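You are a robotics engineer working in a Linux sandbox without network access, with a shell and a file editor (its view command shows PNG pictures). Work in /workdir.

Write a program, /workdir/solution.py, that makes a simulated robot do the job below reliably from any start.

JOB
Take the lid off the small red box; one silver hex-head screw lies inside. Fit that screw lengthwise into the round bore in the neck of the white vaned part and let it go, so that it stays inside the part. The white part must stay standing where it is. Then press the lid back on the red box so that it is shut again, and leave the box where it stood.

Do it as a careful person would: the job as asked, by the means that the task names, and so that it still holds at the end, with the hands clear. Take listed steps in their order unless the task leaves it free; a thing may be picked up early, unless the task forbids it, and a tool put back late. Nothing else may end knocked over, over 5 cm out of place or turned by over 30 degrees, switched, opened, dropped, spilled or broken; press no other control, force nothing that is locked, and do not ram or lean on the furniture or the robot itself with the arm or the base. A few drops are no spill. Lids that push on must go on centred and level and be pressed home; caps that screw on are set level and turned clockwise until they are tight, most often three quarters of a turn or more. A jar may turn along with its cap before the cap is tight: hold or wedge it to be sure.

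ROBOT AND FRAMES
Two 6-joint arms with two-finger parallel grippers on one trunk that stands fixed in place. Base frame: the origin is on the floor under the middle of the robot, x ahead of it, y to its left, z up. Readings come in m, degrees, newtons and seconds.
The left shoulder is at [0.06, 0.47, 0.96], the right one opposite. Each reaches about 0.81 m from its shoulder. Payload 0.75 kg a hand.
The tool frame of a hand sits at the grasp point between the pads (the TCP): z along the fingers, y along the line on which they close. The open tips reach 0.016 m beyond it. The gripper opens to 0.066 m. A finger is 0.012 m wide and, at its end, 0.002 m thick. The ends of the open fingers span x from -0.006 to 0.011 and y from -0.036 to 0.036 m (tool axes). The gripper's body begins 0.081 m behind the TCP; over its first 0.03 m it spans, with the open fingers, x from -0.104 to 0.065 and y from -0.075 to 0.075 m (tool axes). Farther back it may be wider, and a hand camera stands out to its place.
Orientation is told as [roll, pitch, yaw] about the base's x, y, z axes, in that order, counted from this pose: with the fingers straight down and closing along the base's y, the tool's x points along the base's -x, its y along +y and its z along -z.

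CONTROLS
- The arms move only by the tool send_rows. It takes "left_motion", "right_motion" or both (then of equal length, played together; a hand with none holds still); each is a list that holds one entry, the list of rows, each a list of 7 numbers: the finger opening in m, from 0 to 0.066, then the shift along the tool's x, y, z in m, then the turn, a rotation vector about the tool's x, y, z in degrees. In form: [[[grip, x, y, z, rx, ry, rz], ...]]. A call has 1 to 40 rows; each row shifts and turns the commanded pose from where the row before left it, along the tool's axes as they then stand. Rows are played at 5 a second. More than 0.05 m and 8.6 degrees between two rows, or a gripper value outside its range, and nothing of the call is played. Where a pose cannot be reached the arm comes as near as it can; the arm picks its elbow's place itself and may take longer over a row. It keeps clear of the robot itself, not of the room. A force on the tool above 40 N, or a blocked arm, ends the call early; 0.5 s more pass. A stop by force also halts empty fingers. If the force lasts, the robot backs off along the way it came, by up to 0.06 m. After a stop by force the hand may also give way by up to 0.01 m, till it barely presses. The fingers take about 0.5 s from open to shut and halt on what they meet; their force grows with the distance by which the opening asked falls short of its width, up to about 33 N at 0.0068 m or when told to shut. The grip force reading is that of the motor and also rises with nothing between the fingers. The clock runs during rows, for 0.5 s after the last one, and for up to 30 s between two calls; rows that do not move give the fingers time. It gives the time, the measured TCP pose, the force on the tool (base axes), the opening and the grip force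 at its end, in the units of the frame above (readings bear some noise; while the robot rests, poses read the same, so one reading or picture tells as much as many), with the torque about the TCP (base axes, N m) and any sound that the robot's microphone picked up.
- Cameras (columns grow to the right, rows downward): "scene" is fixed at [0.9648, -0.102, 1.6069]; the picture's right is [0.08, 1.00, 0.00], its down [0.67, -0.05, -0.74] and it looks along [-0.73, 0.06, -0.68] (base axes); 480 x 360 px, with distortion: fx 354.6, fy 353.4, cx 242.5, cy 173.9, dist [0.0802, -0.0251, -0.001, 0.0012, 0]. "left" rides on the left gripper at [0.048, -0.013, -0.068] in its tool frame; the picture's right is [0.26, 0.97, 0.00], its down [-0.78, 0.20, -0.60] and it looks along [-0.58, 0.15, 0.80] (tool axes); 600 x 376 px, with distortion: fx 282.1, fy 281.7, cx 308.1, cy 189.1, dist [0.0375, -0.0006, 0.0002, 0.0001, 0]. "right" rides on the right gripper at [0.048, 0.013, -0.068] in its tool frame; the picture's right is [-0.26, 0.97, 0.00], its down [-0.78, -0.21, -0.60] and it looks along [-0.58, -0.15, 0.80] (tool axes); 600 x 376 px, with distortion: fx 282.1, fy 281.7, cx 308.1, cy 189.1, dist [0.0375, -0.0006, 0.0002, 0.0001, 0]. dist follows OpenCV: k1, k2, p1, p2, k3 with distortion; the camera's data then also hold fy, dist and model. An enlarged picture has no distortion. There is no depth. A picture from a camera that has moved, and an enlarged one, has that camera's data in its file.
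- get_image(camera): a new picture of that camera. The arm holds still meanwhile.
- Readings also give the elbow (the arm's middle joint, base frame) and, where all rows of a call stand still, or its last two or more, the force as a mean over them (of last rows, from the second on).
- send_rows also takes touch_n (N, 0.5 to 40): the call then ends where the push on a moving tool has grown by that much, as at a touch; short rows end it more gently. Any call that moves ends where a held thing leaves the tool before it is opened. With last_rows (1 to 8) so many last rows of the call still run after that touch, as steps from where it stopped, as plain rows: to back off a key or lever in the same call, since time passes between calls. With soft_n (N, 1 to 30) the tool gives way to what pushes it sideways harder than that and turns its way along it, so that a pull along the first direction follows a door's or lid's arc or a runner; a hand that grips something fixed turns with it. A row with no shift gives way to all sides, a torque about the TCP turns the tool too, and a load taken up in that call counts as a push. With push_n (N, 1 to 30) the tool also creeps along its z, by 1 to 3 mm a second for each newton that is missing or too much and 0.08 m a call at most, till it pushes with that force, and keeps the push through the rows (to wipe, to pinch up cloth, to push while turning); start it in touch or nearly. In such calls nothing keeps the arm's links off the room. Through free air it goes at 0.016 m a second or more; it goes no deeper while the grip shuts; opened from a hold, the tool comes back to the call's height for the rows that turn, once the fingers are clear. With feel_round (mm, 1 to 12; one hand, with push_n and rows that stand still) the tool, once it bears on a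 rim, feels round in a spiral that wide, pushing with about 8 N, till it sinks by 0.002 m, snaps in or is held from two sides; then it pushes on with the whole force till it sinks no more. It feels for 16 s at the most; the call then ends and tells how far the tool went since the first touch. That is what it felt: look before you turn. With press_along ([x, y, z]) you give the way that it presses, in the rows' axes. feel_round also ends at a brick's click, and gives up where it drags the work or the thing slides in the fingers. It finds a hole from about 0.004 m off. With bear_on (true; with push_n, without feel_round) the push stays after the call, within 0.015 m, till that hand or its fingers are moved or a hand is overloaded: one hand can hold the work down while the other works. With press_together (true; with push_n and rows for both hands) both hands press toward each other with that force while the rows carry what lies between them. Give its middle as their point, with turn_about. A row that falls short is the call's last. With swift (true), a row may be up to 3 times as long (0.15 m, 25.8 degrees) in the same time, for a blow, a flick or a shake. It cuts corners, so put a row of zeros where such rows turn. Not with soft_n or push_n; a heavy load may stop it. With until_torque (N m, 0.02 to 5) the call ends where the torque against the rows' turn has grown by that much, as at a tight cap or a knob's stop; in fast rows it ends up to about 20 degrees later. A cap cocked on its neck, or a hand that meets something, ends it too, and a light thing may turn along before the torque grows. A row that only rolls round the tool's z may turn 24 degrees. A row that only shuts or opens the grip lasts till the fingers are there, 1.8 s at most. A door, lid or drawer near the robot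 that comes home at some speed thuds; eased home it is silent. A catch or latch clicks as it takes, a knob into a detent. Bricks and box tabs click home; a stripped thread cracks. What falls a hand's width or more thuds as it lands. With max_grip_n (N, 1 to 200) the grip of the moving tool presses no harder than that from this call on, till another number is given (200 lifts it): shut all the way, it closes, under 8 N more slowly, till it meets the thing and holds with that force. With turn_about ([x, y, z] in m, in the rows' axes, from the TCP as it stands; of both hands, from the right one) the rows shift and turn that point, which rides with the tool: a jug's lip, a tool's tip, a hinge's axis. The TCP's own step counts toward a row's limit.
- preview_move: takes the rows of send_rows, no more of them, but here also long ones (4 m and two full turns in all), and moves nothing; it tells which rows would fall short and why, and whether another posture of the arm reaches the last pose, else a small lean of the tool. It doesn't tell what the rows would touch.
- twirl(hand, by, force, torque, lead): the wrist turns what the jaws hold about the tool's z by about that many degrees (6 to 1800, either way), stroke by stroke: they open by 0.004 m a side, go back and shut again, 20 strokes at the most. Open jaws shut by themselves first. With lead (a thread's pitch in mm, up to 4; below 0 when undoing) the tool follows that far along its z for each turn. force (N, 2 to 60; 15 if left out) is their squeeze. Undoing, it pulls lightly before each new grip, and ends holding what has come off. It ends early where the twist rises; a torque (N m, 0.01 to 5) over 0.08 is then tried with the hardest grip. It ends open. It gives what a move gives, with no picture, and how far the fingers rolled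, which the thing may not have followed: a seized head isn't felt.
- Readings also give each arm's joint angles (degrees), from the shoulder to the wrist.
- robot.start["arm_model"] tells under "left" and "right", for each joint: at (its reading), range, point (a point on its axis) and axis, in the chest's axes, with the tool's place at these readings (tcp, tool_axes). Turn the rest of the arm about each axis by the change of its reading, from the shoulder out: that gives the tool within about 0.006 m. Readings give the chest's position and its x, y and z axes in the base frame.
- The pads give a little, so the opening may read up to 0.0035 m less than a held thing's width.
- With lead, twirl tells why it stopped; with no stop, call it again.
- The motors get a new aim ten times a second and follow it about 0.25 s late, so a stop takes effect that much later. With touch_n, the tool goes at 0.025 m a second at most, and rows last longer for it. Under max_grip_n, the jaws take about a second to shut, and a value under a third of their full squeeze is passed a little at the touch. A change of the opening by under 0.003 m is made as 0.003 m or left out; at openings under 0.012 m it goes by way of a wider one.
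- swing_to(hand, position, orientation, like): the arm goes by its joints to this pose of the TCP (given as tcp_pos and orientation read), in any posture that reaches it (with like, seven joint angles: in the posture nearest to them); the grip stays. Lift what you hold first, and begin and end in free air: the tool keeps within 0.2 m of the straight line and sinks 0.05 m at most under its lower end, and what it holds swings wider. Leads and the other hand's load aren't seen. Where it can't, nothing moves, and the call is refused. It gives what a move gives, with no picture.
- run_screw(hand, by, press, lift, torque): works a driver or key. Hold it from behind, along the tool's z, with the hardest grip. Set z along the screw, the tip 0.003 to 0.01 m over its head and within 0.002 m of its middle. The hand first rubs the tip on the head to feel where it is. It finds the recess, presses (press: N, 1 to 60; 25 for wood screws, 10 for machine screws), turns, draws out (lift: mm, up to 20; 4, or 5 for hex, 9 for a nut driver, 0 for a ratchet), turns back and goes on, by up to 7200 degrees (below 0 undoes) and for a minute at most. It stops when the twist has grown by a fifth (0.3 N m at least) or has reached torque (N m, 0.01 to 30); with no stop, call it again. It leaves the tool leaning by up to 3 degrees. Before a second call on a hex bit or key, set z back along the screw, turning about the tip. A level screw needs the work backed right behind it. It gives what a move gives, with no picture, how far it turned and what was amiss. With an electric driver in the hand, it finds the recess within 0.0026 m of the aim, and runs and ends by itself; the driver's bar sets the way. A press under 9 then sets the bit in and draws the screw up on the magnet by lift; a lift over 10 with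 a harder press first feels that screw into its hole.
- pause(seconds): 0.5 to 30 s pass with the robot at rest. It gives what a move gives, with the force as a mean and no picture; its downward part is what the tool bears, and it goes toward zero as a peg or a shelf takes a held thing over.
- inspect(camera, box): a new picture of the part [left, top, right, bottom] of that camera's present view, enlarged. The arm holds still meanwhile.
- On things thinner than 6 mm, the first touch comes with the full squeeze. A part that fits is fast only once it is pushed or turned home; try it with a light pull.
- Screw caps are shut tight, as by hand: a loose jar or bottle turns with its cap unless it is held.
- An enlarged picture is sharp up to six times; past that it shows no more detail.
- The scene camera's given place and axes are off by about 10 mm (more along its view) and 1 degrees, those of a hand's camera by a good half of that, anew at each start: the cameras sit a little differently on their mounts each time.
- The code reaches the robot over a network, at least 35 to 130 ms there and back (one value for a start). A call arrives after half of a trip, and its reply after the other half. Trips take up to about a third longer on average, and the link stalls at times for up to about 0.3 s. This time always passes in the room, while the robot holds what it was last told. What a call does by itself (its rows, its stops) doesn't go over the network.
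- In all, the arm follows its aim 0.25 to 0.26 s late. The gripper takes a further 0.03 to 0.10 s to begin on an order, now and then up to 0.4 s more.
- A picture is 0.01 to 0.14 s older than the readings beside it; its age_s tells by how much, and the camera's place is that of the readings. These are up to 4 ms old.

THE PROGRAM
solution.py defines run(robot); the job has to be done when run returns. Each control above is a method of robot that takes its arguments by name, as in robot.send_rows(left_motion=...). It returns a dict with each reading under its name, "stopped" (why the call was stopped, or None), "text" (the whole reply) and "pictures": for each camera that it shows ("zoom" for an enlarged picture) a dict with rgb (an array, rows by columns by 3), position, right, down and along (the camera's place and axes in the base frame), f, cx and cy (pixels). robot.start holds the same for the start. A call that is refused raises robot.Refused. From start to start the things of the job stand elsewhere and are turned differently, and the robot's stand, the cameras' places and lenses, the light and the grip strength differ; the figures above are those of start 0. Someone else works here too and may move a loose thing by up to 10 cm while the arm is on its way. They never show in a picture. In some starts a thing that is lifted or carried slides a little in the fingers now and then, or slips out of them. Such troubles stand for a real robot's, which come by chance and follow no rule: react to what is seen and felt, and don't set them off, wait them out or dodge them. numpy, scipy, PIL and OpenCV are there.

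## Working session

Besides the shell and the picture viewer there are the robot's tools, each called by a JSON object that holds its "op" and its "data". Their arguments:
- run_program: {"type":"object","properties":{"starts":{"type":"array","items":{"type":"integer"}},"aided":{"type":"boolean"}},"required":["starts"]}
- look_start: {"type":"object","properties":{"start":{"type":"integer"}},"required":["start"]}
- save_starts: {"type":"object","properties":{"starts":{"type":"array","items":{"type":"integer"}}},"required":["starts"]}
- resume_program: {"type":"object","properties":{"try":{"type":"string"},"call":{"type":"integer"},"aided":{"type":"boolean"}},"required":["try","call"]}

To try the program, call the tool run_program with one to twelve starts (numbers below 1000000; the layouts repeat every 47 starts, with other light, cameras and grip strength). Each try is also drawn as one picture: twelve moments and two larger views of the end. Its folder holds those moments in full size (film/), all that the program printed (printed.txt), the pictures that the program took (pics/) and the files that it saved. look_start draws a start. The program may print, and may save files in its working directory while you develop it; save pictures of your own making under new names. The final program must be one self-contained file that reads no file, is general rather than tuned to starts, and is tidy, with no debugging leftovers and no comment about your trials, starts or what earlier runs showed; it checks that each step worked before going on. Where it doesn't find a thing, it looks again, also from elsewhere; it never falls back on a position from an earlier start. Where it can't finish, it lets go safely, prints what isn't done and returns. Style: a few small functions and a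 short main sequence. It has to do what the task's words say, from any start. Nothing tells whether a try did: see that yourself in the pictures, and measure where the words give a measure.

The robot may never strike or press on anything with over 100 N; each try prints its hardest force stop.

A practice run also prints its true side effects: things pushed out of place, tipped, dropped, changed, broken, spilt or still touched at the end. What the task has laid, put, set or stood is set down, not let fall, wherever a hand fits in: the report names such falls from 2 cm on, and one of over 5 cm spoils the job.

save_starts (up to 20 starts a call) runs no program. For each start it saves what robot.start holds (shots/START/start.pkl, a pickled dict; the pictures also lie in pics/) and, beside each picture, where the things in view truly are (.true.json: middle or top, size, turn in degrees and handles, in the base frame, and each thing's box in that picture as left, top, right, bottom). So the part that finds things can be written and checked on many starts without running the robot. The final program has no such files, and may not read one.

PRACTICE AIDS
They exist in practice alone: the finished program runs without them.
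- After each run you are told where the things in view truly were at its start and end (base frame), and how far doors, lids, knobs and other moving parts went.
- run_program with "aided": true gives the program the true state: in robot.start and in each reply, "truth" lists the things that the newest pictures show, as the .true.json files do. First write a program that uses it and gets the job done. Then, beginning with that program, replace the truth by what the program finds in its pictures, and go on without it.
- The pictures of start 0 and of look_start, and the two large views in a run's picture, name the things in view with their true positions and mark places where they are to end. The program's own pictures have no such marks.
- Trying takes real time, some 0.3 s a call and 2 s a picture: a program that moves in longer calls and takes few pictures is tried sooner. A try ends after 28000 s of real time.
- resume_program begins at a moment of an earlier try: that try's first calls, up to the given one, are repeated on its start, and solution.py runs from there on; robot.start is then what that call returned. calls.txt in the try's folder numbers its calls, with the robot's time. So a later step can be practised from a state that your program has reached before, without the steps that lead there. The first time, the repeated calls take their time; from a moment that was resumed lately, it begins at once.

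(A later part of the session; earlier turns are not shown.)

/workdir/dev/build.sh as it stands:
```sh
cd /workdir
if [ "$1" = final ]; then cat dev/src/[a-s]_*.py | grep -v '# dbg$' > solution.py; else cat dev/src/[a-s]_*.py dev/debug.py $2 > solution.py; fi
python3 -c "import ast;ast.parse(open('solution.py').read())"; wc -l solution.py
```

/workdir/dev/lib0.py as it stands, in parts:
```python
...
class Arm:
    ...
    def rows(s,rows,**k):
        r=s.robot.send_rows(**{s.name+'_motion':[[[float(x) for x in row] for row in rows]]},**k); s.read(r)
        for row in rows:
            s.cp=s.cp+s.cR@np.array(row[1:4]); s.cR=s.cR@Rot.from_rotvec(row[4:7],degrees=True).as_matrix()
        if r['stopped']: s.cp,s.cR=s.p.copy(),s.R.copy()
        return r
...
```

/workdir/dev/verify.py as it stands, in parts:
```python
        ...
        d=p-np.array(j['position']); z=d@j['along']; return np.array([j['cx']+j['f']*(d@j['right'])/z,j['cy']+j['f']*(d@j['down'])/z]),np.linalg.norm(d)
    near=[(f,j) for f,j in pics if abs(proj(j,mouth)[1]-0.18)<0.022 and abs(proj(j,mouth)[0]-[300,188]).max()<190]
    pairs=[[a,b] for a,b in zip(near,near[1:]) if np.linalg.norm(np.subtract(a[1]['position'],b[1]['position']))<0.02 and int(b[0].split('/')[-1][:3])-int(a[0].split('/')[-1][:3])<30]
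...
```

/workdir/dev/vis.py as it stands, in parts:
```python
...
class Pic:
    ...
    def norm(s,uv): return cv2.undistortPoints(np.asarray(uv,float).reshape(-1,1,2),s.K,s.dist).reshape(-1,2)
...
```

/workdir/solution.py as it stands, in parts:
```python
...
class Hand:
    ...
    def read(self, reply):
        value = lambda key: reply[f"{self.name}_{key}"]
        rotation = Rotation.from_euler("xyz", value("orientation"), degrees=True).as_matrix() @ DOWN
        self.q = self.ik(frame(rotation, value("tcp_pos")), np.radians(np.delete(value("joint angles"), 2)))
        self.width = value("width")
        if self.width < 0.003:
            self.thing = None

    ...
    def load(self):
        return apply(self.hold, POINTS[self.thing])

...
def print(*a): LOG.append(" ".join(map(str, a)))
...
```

```bash
cd /workdir && bash dev/build.sh final && cp solution.py dev/final_146.py && grep -nE "note\(|state\(|dbg|truth|watch\(robot\)|BLOB|pickle" solution.py; python3 - <<'E'
import ast,builtins
src=open('solution.py').read(); t=ast.parse(src); defs=set()
for n in t.body:
    if isinstance(n,(ast.FunctionDef,ast.ClassDef)): defs.add(n.name)
    elif isinstance(n,ast.Assign): defs|={x.id for x in ast.walk(n.targets[0]) if isinstance(x,ast.Name)}
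    elif isinstance(n,(ast.Import,ast.ImportFrom)): defs|={(a.asname or a.name).split('.')[0] for a in n.names}
loads={n.id for n in ast.walk(t) if isinstance(n,ast.Name) and isinstance(n.ctx,ast.Load)}
stores={n.id for n in ast.walk(t) if isinstance(n,ast.Name) and isinstance(n.ctx,ast.Store)}|{a.arg for n in ast.walk(t) if isinstance(n,ast.arguments) for a in n.args+n.kwonlyargs+([n.vararg] if n.vararg else [])+([n.kwarg] if n.kwarg else [])}|{n.name for n in ast.walk(t) if isinstance(n,(ast.FunctionDef,ast.ExceptHandler)) and n.name}
print('unused',defs-loads,'undefined',loads-defs-stores-set(dir(builtins)),'max len',max(map(len,src.splitlines())))
E
diff dev/final_142.py solution.py | grep -c '^[<>]'; sed -n '/^def look_closely/,/^def spot_lid/p' solution.py
```

```text
1772 solution.py
unused {'run'} undefined set() max len 144
118
def look_closely(cell, hand, rotation, target, length, spot):
    """What spot() finds from close behind a target, with the hand turned as it will work or else a little askew."""
    askew = (view_pose(hand, turn(cell.dice.normal(size=3), 8) @ rotation, target, length + 0.02) for _ in range(12))
    hand.error = hand.usual_error
    travel(cell, hand, view_pose(hand, rotation, target, length))
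    found = spot(hand.look())
    if not found:
        found = first(map(spot, islice(views_from(cell, hand, (cell.posture(hand, pose, OPEN) for pose in askew)), 3)))
        travel(cell, hand, view_pose(hand, rotation, target, length))
    return found


def locate(cell, hand, name, rotation, length=0.17):
    """Go close to the box or the lid and see just where it is from there."""
    known, shape = getattr(cell, name), LOOSE_LID if name == "lid" else SHUT_BOX if cell.covered else OPEN_BOX
    target = apply(known, 0.01 * Z if name == "lid" else 0.035 * Z)
    spot = lambda view: recognise(view, shape, known, in_the_way(cell, view.hand, name))
    close = look_closely(cell, hand, rotation, target, length, spot)
    found = close or search(cell, hand, target, spot)
    if found is None:
        raise Trouble(f"the {name} is not to be seen")
    pose = aligned(found[0], known)
    twist = yaw_of(inv(known) @ pose)
    setattr(cell, name, pose)
    if not close or distance(found[0], known) > 0.035 or abs(twist) > 20:
        raise Trouble(f"the {name} is not where it was")
    hand.error = found[1]


def locate_loose_lid(cell, hand, rotation):
    """Go close to the box and see where the lid lies that has fallen onto it."""
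    known, target, shifts = cell.box, apply(cell.box, 0.035 * Z), ((0, 0), (0.02, 0), (-0.02, 0), (0, 0.02), (0, -0.02))
    spot = lambda view: fit_lid_on_rim(view, known, in_the_way(cell, view.hand, "box"), shifts)
    close = look_closely(cell, hand, rotation, target, 0.17, spot)
    found = close or search(cell, hand, target, spot)
    if found is None:
        raise Trouble("the lid is not to be seen")
    cell.box, offset = found
    if not close or distance(cell.box, known) > 0.025 or abs(yaw_of(inv(known) @ cell.box)) > 20:
        raise Trouble("the box is not where it was")
    return lid_on(cell.box @ offset)


def spot_lid(cell, view):
```

{"op": "run_program", "data": {"starts": [324,325,326,327,328,329,330,331,332,333]}}

```text
start 324: the program ran to its end; ended at 1096 s after 736 calls; force stops 6, the hardest at 40 N; side effects: none; picture: runs/146_start324/film.png
truly, at the start (base frame, m): parts box middle [0.43, -0.223, 0.802], turned -90.0 degrees; calibration master middle [0.438, -0.062, 0.86], turned -13.0 degrees; green data cable middle [0.604, 0.341, 1.241]; grey trigger cable middle [0.604, 0.332, 1.27]; data plug middle [0.6, 0.276, 1.226], turned -120.0 degrees; trigger plug middle [0.609, 0.281, 1.268], turned -120.0 degrees; parts box lid middle [0.43, -0.223, 0.835], turned -90.0 degrees; black scanner lead middle [0.712, 0.497, 0.937]; matting spray can middle [0.605, 0.665, 0.848], turned -90.0 degrees; scanner box middle [0.755, 0.291, 1.23], turned -120.0 degrees
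truly, at the end (base frame, m): parts box middle [0.428, -0.223, 0.802], turned -89.0 degrees; calibration master middle [0.438, -0.062, 0.86], turned -13.0 degrees; green data cable middle [0.604, 0.341, 1.241]; parts box lid middle [0.428, -0.223, 0.835], turned -90.0 degrees; data plug middle [0.6, 0.276, 1.226], turned -120.0 degrees; grey trigger cable middle [0.604, 0.332, 1.27]; trigger plug middle [0.609, 0.281, 1.268], turned -120.0 degrees; wing nut middle [0.37, 0.127, 0.79], turned -90.0 degrees
truly, parts that move: camera box trigger socket slides from 0 (shut) to 0 (open) mm: 0 at the start, 0 to 0 on the way, 0 at the end
take_lid_off: stopped in row 2 (left hand): the force on the tool passed its limit at 40 N (the readings are from after the stop); the commanded pose is now the measured one
take_lid_off: stopped in row 2 (left hand): the force on the tool passed its limit at 40 N (the readings are from after the stop); the commanded pose is now the measured one
take_lid_off: stopped in row 2 (left hand): the force on the tool passed its limit at 40 N (the readings are from after the stop); the commanded pose is now the measured one
take_lid_off: stopped in row 2 (left hand): the force on the tool passed its limit at 40 N (the readings are from after the stop); the commanded pose is now the measured one
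take_lid_off: stopped in row 2 (left hand): the force on the tool passed its limit at 40 N (the readings are from after the stop); the commanded pose is now the measured one
take_lid_off: stopped in row 2 (left hand): the force on the tool passed its limit at 40 N (the readings are from after the stop); the commanded pose is now the measured one
Done.

start 325: the program ran to its end; ended at 616 s after 354 calls; force stops 0; side effects: red box was pushed out of place; picture: runs/146_start325/film.png
truly, at the start (base frame, m): parts box middle [0.43, -0.172, 0.802], turned -90.0 degrees; calibration master middle [0.403, -0.046, 0.86], turned 4.0 degrees; green data cable middle [0.604, 0.341, 1.241]; grey trigger cable middle [0.604, 0.332, 1.27]; parts box lid middle [0.43, -0.172, 0.835], turned -90.0 degrees; trigger plug middle [0.609, 0.281, 1.268], turned -120.0 degrees; spray can button middle [0.605, 0.665, 0.927], slid to -0.0 (shut 0.0, open 0.004)
truly, at the end (base frame, m): parts box middle [0.405, -0.209, 0.802], turned -28.0 degrees; boxed bolt middle [0.432, -0.117, 0.789], turned 16.0 degrees; calibration master middle [0.403, -0.046, 0.86], turned 4.0 degrees; green data cable middle [0.604, 0.341, 1.241]; grey trigger cable middle [0.604, 0.332, 1.27]; wing nut middle [0.37, 0.178, 0.79], turned -90.0 degrees; trigger plug middle [0.609, 0.281, 1.268], turned -120.0 degrees; parts box lid middle [0.511, -0.284, 0.79], turned 62.0 degrees
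truly, parts that move: spray can button slides from 0 (shut) to 4 (open) mm: -0 at the start, -0 to -0 on the way, -0 at the end
fit_screw: stopped in row 3 (right hand): the held thing left the tool; the commanded pose is now the measured one
fit_screw: no hand reaches the screw
fit_screw: no hand reaches the screw
fit_screw: no hand reaches the screw
fit_screw: no hand reaches the screw
fit_screw: no hand reaches the screw
fit_screw: no hand reaches the screw
fit_screw: no hand reaches the screw
fit_screw: no hand reaches the screw
fit_screw: no hand reaches the screw
Not done: fit_screw, put_lid_on, put_box_back

start 326: the program ran to its end; ended at 480 s after 254 calls; force stops 0; side effects: none; picture: runs/146_start326/film.png
truly, at the start (base frame, m): parts box middle [0.38, -0.102, 0.802], turned -90.0 degrees; calibration master middle [0.385, 0.061, 0.86], turned -93.0 degrees; parts box lid middle [0.38, -0.102, 0.835], turned -90.0 degrees; wing nut middle [0.32, 0.248, 0.79], turned -90.0 degrees; swirler casting middle [0.57, 0.055, 0.86], turned -170.0 degrees; swirler casting middle [0.56, -0.085, 0.86], turned 170.0 degrees
truly, at the end (base frame, m): parts box middle [0.382, -0.105, 0.802], turned -90.0 degrees; calibration master middle [0.435, 0.092, 0.86], turned -91.0 degrees; wing nut middle [0.32, 0.248, 0.79], turned -90.0 degrees; parts box lid middle [0.382, -0.105, 0.835], turned -90.0 degrees
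take_lid_off: the white part has been moved
Done.

start 327: the program ran to its end; ended at 415 s after 199 calls; force stops 0; side effects: none; picture: runs/146_start327/film.png
truly, at the start (base frame, m): parts box middle [0.43, -0.22, 0.802], turned -90.0 degrees; calibration master middle [0.398, 0.034, 0.86], turned 72.0 degrees; green data cable middle [0.604, 0.341, 1.241]; grey trigger cable middle [0.604, 0.332, 1.27]; data plug middle [0.6, 0.276, 1.226], turned -120.0 degrees; trigger plug middle [0.609, 0.281, 1.268], turned -120.0 degrees; parts box lid middle [0.43, -0.22, 0.835], turned -90.0 degrees; black scanner lead middle [0.712, 0.497, 0.937]; matting spray can middle [0.605, 0.665, 0.848], turned -90.0 degrees; swirler casting middle [0.61, -0.135, 0.86], turned 170.0 degrees; scanner box middle [0.755, 0.292, 1.23], turned -120.0 degrees
truly, at the end (base frame, m): parts box middle [0.43, -0.218, 0.802], turned -91.0 degrees; calibration master middle [0.398, 0.034, 0.86], turned 72.0 degrees; green data cable middle [0.604, 0.341, 1.241]; parts box lid middle [0.43, -0.218, 0.835], turned -90.0 degrees; data plug middle [0.6, 0.276, 1.226], turned -120.0 degrees; grey trigger cable middle [0.604, 0.332, 1.27]; trigger plug middle [0.609, 0.281, 1.268], turned -120.0 degrees; wing nut middle [0.37, 0.13, 0.79], turned -90.0 degrees
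Done.

start 328: the program ran to its end; ended at 438 s after 234 calls; force stops 0; side effects: none; picture: runs/146_start328/film.png
truly, at the start (base frame, m): parts box middle [0.414, -0.1, 0.802], turned -90.0 degrees; calibration master middle [0.422, 0.069, 0.86], turned 46.0 degrees; parts box lid middle [0.414, -0.1, 0.835], turned -90.0 degrees; swirler casting middle [0.56, -0.185, 0.86], turned 170.0 degrees; wing nut middle [0.354, 0.25, 0.79], turned -90.0 degrees; swirler casting middle [0.57, -0.045, 0.86], turned -170.0 degrees
truly, at the end (base frame, m): parts box middle [0.414, -0.099, 0.802], turned -90.0 degrees; calibration master middle [0.422, 0.069, 0.86], turned 46.0 degrees; parts box lid middle [0.414, -0.099, 0.835], turned -90.0 degrees; swirler casting middle [0.56, -0.185, 0.86], turned 170.0 degrees
truly, parts that move: spray can button slides from 0 (shut) to 4 (open) mm: -0 at the start, -0 to -0 on the way, -0 at the end
Done.

start 329: the program ran to its end; ended at 419 s after 206 calls; force stops 0; side effects: none; picture: runs/146_start329/film.png
truly, at the start (base frame, m): parts box middle [0.43, 0.073, 0.802], turned -90.0 degrees; calibration master middle [0.367, 0.327, 0.86], turned 79.0 degrees; wing nut middle [0.37, 0.423, 0.79], turned -90.0 degrees; parts box lid middle [0.43, 0.073, 0.835], turned -90.0 degrees; scanner box middle [0.755, 0.342, 1.23], turned -120.0 degrees
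truly, at the end (base frame, m): parts box middle [0.43, 0.073, 0.802], turned -90.0 degrees; calibration master middle [0.367, 0.327, 0.86], turned 79.0 degrees; wing nut middle [0.37, 0.423, 0.79], turned -90.0 degrees; parts box lid middle [0.43, 0.073, 0.835], turned 90.0 degrees
Done.

start 330: the program ran to its end; ended at 390 s after 191 calls; force stops 0; side effects: none; picture: runs/146_start330/film.png
truly, at the start (base frame, m): parts box middle [0.38, -0.11, 0.802], turned -90.0 degrees; calibration master middle [0.433, 0.131, 0.86], turned 160.0 degrees; parts box lid middle [0.38, -0.11, 0.835], turned -90.0 degrees; data plug middle [0.55, 0.276, 1.226], turned -120.0 degrees; wing nut middle [0.32, 0.24, 0.79], turned -90.0 degrees; green data cable middle [0.554, 0.341, 1.241]; grey trigger cable middle [0.554, 0.332, 1.27]; swirler casting middle [0.56, -0.135, 0.86], turned 170.0 degrees; swirler casting middle [0.57, 0.005, 0.86], turned -170.0 degrees
truly, at the end (base frame, m): parts box middle [0.377, -0.111, 0.802], turned -90.0 degrees; calibration master middle [0.433, 0.131, 0.86], turned 160.0 degrees; green data cable middle [0.554, 0.341, 1.241]; data plug middle [0.55, 0.276, 1.226], turned -120.0 degrees; grey trigger cable middle [0.554, 0.332, 1.27]; parts box lid middle [0.377, -0.111, 0.835], turned -90.0 degrees
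Done.

start 331: the program ran to its end; ended at 565 s after 288 calls; force stops 0; side effects: none; picture: runs/146_start331/film.png
truly, at the start (base frame, m): parts box middle [0.43, 0.11, 0.802], turned -90.0 degrees; calibration master middle [0.466, 0.252, 0.86], turned -6.0 degrees; data plug middle [0.6, 0.276, 1.226], turned -120.0 degrees; parts box lid middle [0.43, 0.11, 0.835], turned -90.0 degrees; camera box data socket middle [0.629, 0.259, 1.226], slid to -0.0 (shut 0.0, open 0.0); trigger plug middle [0.609, 0.281, 1.268], turned -120.0 degrees; green data cable middle [0.604, 0.341, 1.241]; grey trigger cable middle [0.604, 0.332, 1.27]; camera box trigger socket middle [0.637, 0.265, 1.268], slid to 0.0 (shut 0.0, open 0.0); wing nut middle [0.37, 0.46, 0.79], turned -90.0 degrees; black link cable middle [0.657, 0.439, 1.161]
truly, at the end (base frame, m): parts box middle [0.423, 0.109, 0.802], turned -94.0 degrees; calibration master middle [0.532, 0.306, 0.86], turned -6.0 degrees; green data cable middle [0.604, 0.341, 1.241]; data plug middle [0.6, 0.276, 1.226], turned -120.0 degrees; grey trigger cable middle [0.604, 0.332, 1.27]; trigger plug middle [0.609, 0.281, 1.268], turned -120.0 degrees; camera box data socket middle [0.629, 0.259, 1.226], slid to -0.0 (shut 0.0, open 0.0); black link cable middle [0.657, 0.439, 1.161]; camera box trigger socket middle [0.637, 0.265, 1.268], slid to 0.0 (shut 0.0, open 0.0); parts box lid middle [0.423, 0.109, 0.835], turned -93.0 degrees
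truly, parts that move: camera box data socket slides from 0 (shut) to 0 (open) mm: -0 at the start, -0 to -0 on the way, -0 at the end; camera box trigger socket slides from 0 (shut) to 0 (open) mm: 0 at the start, 0 to 0 on the way, 0 at the end
fit_screw: the white part has been moved
fit_screw: stopped in row 1 (left hand): the held thing left the tool; the commanded pose is now the measured one
fit_screw: stopped in row 7 (left hand): the held thing left the tool; the commanded pose is now the measured one
Done.

start 332: the program ran to its end; ended at 457 s after 236 calls; force stops 0; side effects: none; picture: runs/146_start332/film.png
truly, at the start (base frame, m): parts box middle [0.48, -0.289, 0.802], turned -90.0 degrees; calibration master middle [0.512, 0.006, 0.86], turned -34.0 degrees; parts box lid middle [0.48, -0.289, 0.835], turned -90.0 degrees; green data cable middle [0.654, 0.291, 1.241]; grey trigger cable middle [0.654, 0.282, 1.27]; data plug middle [0.65, 0.226, 1.226], turned -120.0 degrees; trigger plug middle [0.659, 0.231, 1.268], turned -120.0 degrees; spray can button middle [0.655, 0.615, 0.927], slid to -0.0 (shut 0.0, open 0.004)
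truly, at the end (base frame, m): parts box middle [0.481, -0.289, 0.802], turned -90.0 degrees; calibration master middle [0.512, 0.006, 0.86], turned -34.0 degrees; parts box lid middle [0.481, -0.289, 0.835], turned 90.0 degrees; green data cable middle [0.654, 0.291, 1.241]; data plug middle [0.65, 0.226, 1.226], turned -120.0 degrees; grey trigger cable middle [0.654, 0.282, 1.27]; trigger plug middle [0.659, 0.231, 1.268], turned -120.0 degrees
truly, parts that move: spray can button slides from 0 (shut) to 4 (open) mm: -0 at the start, -0 to -0 on the way, -0 at the end; camera box data socket slides from 0 (shut) to 0 (open) mm: -0 at the start, -0 to -0 on the way, -0 at the end; camera box trigger socket slides from 0 (shut) to 0 (open) mm: 0 at the start, 0 to 0 on the way, 0 at the end
Done.

start 333: the program ran to its end; ended at 448 s after 201 calls; force stops 0; side effects: none; picture: runs/146_start333/film.png
truly, at the start (base frame, m): parts box middle [0.43, -0.064, 0.802], turned -90.0 degrees; calibration master middle [0.486, 0.24, 0.86], turned 27.0 degrees; parts box lid middle [0.43, -0.064, 0.835], turned -90.0 degrees; wing nut middle [0.37, 0.286, 0.79], turned -90.0 degrees; swirler casting middle [0.61, -0.085, 0.86], turned 170.0 degrees
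truly, at the end (base frame, m): parts box middle [0.43, -0.064, 0.802], turned -90.0 degrees; calibration master middle [0.486, 0.24, 0.86], turned 28.0 degrees; parts box lid middle [0.43, -0.064, 0.835], turned -89.0 degrees
Done.
```

```bash
cd /workdir && sed -i 's/if abs(proj(j,mouth)\[1\]-0.18)<0.022 and/if abs(proj(j,mouth)[1]-0.18)<0.022 and np.array(j["along"])[2]>-2 and/' dev/verify.py && cat > dev/verify2.py <<'E'
import glob,json,sys,numpy as np,cv2
run=sys.argv[1]; rows=[]
for arg in sys.argv[2:]:
    s,m=arg.split(':'); mouth=np.array([*map(float,m.split(',')),0.94]); pics=[]
    for f in sorted(glob.glob(f'/workdir/runs/{run}_start{s}/pics/*.json'),key=lambda f:int(f.split('/')[-1].split('_')[0])):
        if 'scene' in f or 'true' in f: continue
        pics.append((f[:-5]+'.png',json.load(open(f))))
    dist=lambda j:np.linalg.norm(mouth-j['position'])
    num=lambda f:int(f.split('/')[-1].split('_')[0])
    pairs=[[a,b] for a,b in zip(pics,pics[1:]) if dist(a[1])<0.23 and np.linalg.norm(np.subtract(a[1]['position'],b[1]['position']))<0.03 and 6<num(b[0])-num(a[0])<34]
    tiles=[]
    for f,j in (pairs[-1] if pairs else [])+pics[-1:]:
        im=cv2.imread(f); im=(255*(im/255)**0.7).astype(np.uint8); im=cv2.resize(im,(340,213),interpolation=cv2.INTER_AREA)
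        cv2.putText(im,s+' '+f.split('/')[-1][:-4],(4,14),0,0.5,(0,255,255),1); tiles.append(im)
    rows.append(np.hstack([np.zeros((213,340,3),np.uint8)]*(3-len(tiles))+tiles))
cv2.imwrite('/workdir/dev/v.png',np.vstack(rows))
E
python3 dev/verify2.py 146 324:0.438,-0.062 326:0.435,0.092 327:0.398,0.034 328:0.422,0.069 329:0.367,0.327 330:0.433,0.131 331:0.532,0.306 332:0.512,0.006 333:0.486,0.24; cmp solution.py dev/final_146.py
```

```text
(no output)
```

View /workdir/dev/v.png

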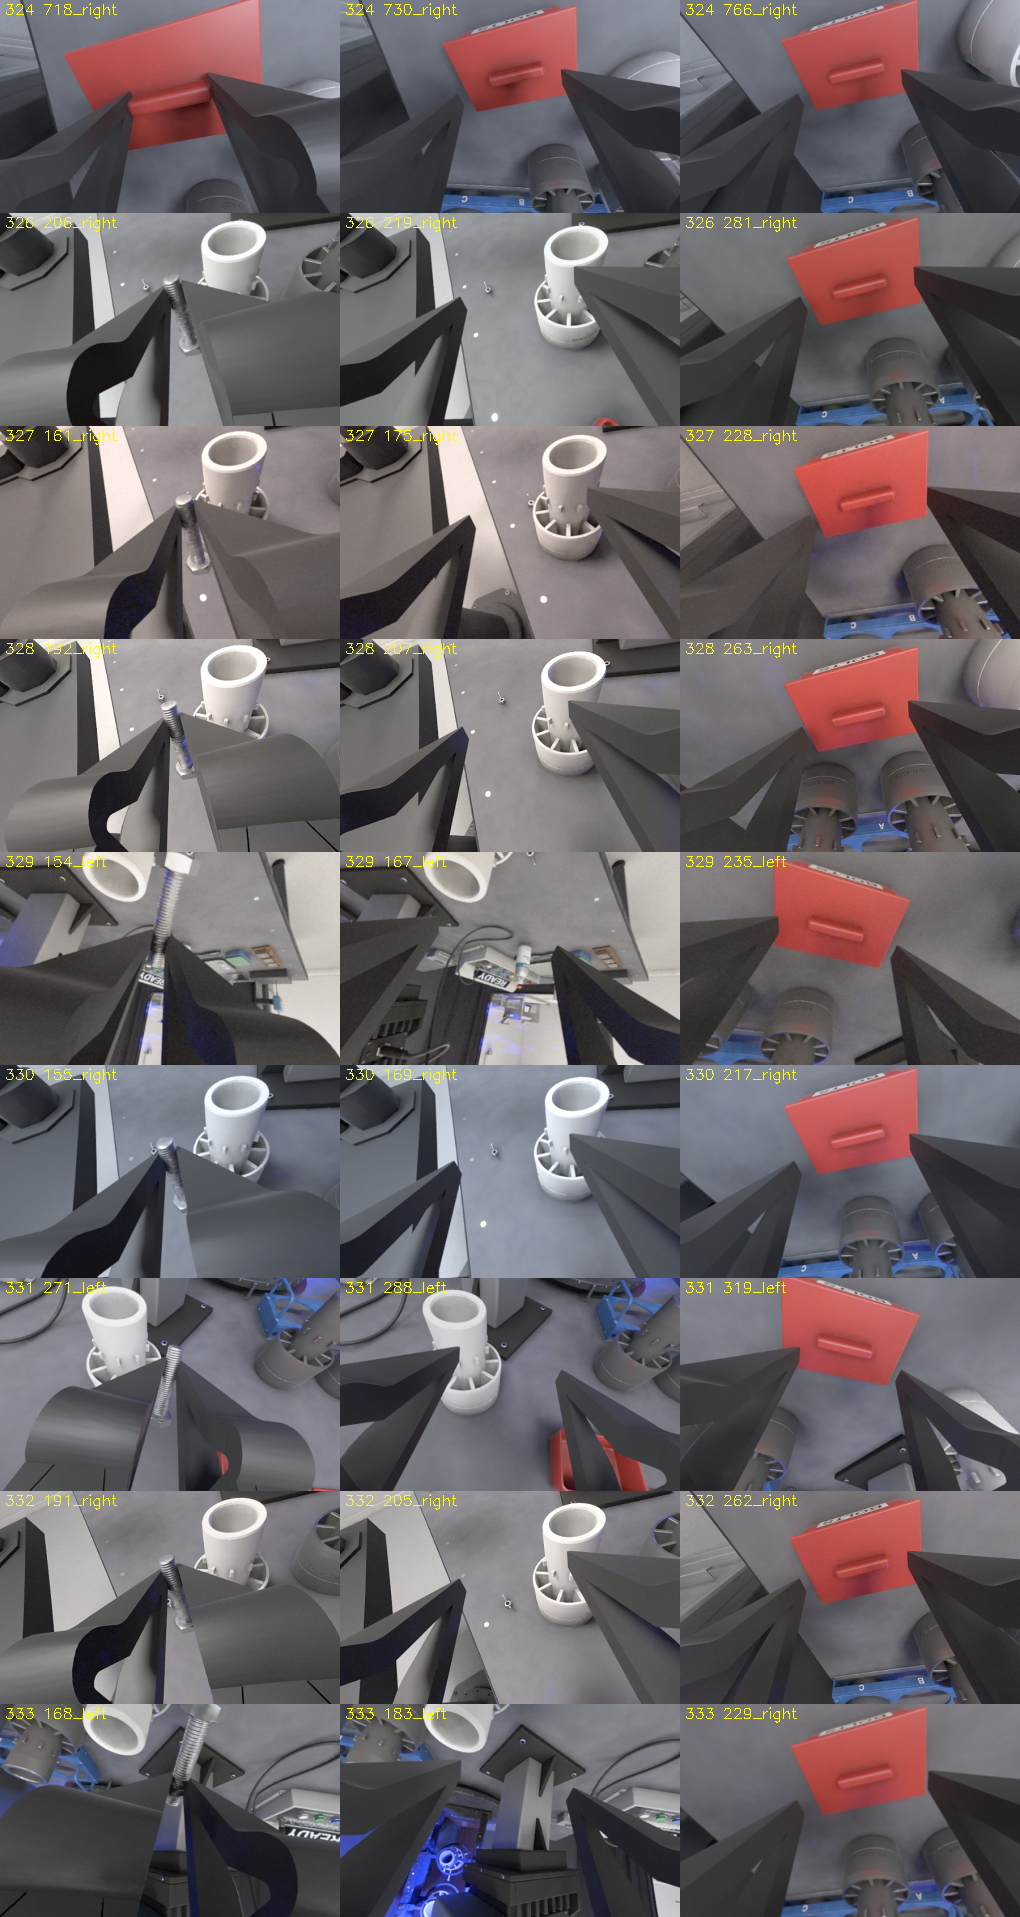

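View /workdir/runs/146_start325/film.png

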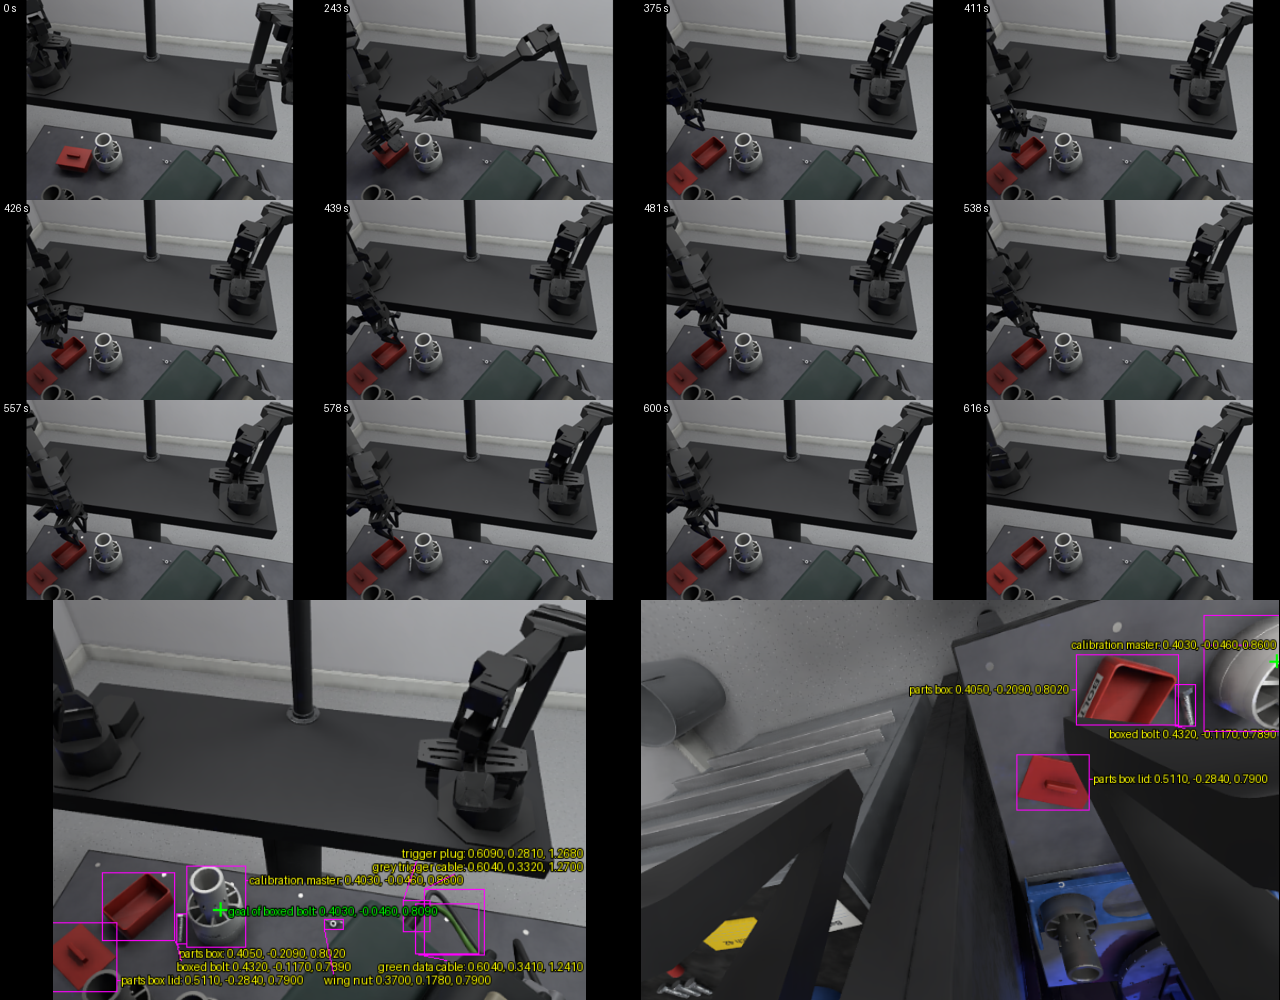

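View /workdir/runs/146_start324/film.png

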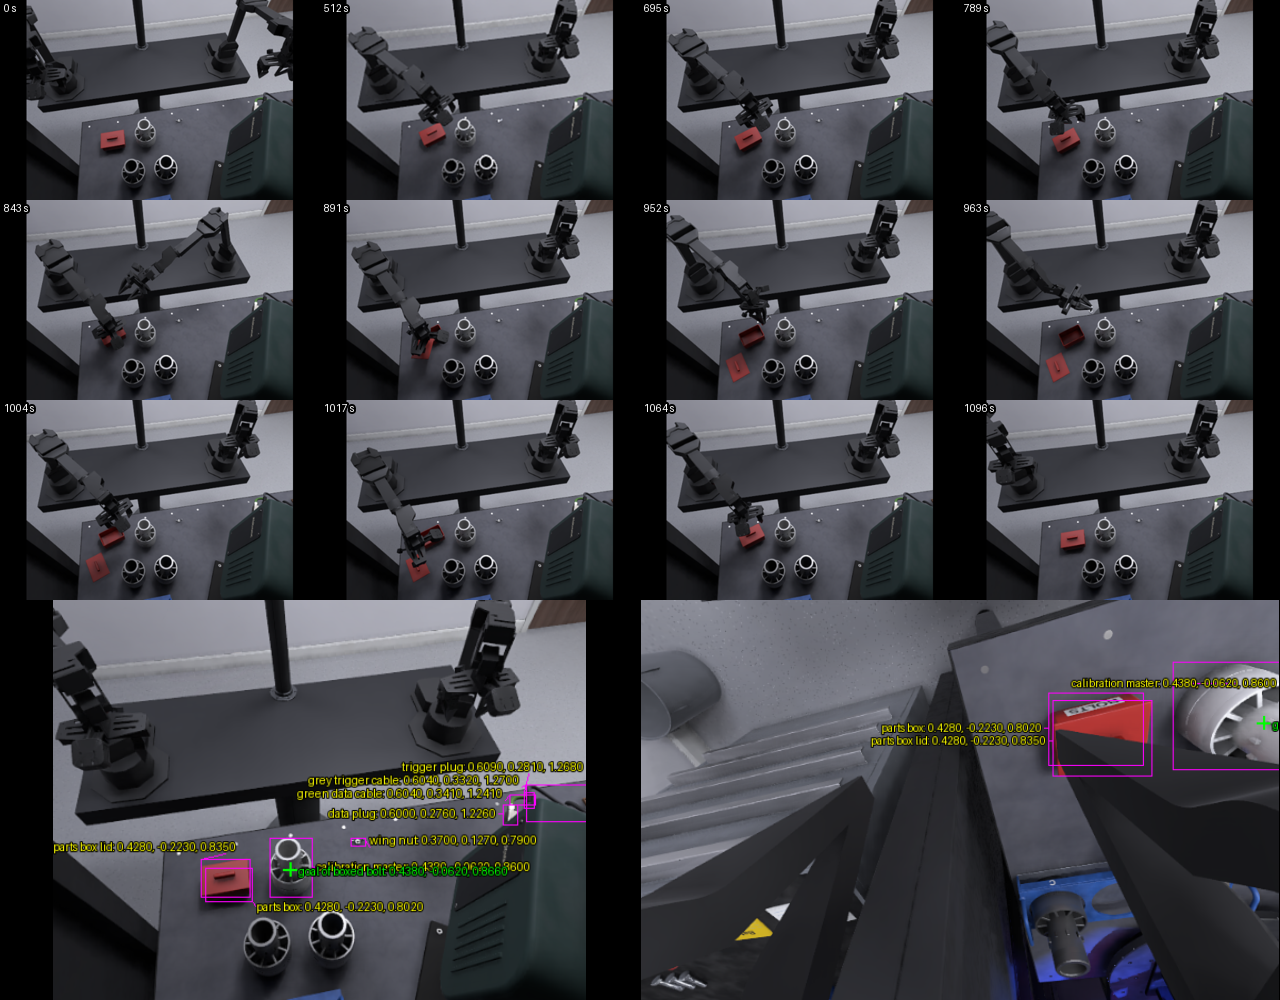

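```bash
cd /workdir && python3 - <<'E'
import glob,cv2,numpy as np
fs=[f for f in sorted(glob.glob('runs/146_start324/pics/*.png')) if 'scene' not in f and 600<int(f.split('/')[-1].split('_')[0])<700][-9:]
T=[]
for f in fs:
    im=cv2.resize((255*(cv2.imread(f)/255)**0.7).astype(np.uint8),(400,250),interpolation=cv2.INTER_AREA); cv2.putText(im,f.split('/')[-1][:-4],(4,14),0,.5,(0,255,255),1); T.append(im)
T+=[np.zeros_like(T[0])]*(-len(T)%3)
cv2.imwrite('dev/v.png',np.vstack([np.hstack(T[i:i+3]) for i in range(0,len(T),3)]))
E
cmp solution.py dev/final_146.py && echo same
```

```text
same
```

View /workdir/dev/v.png

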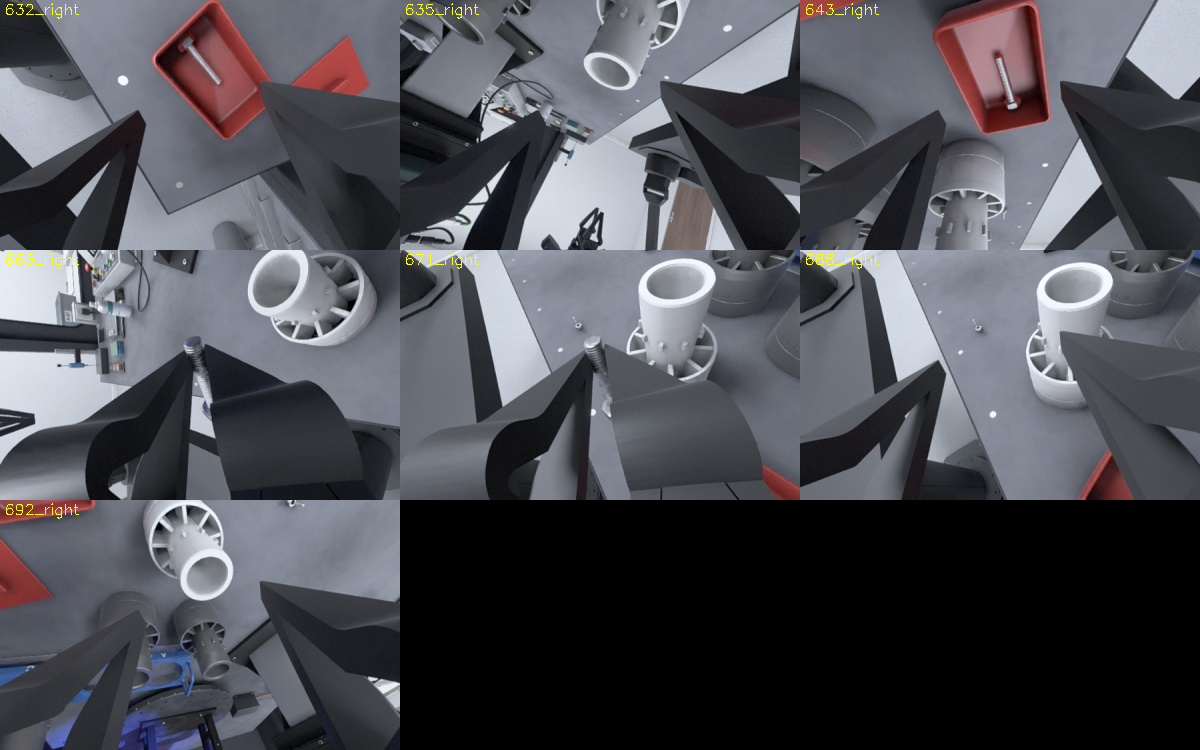

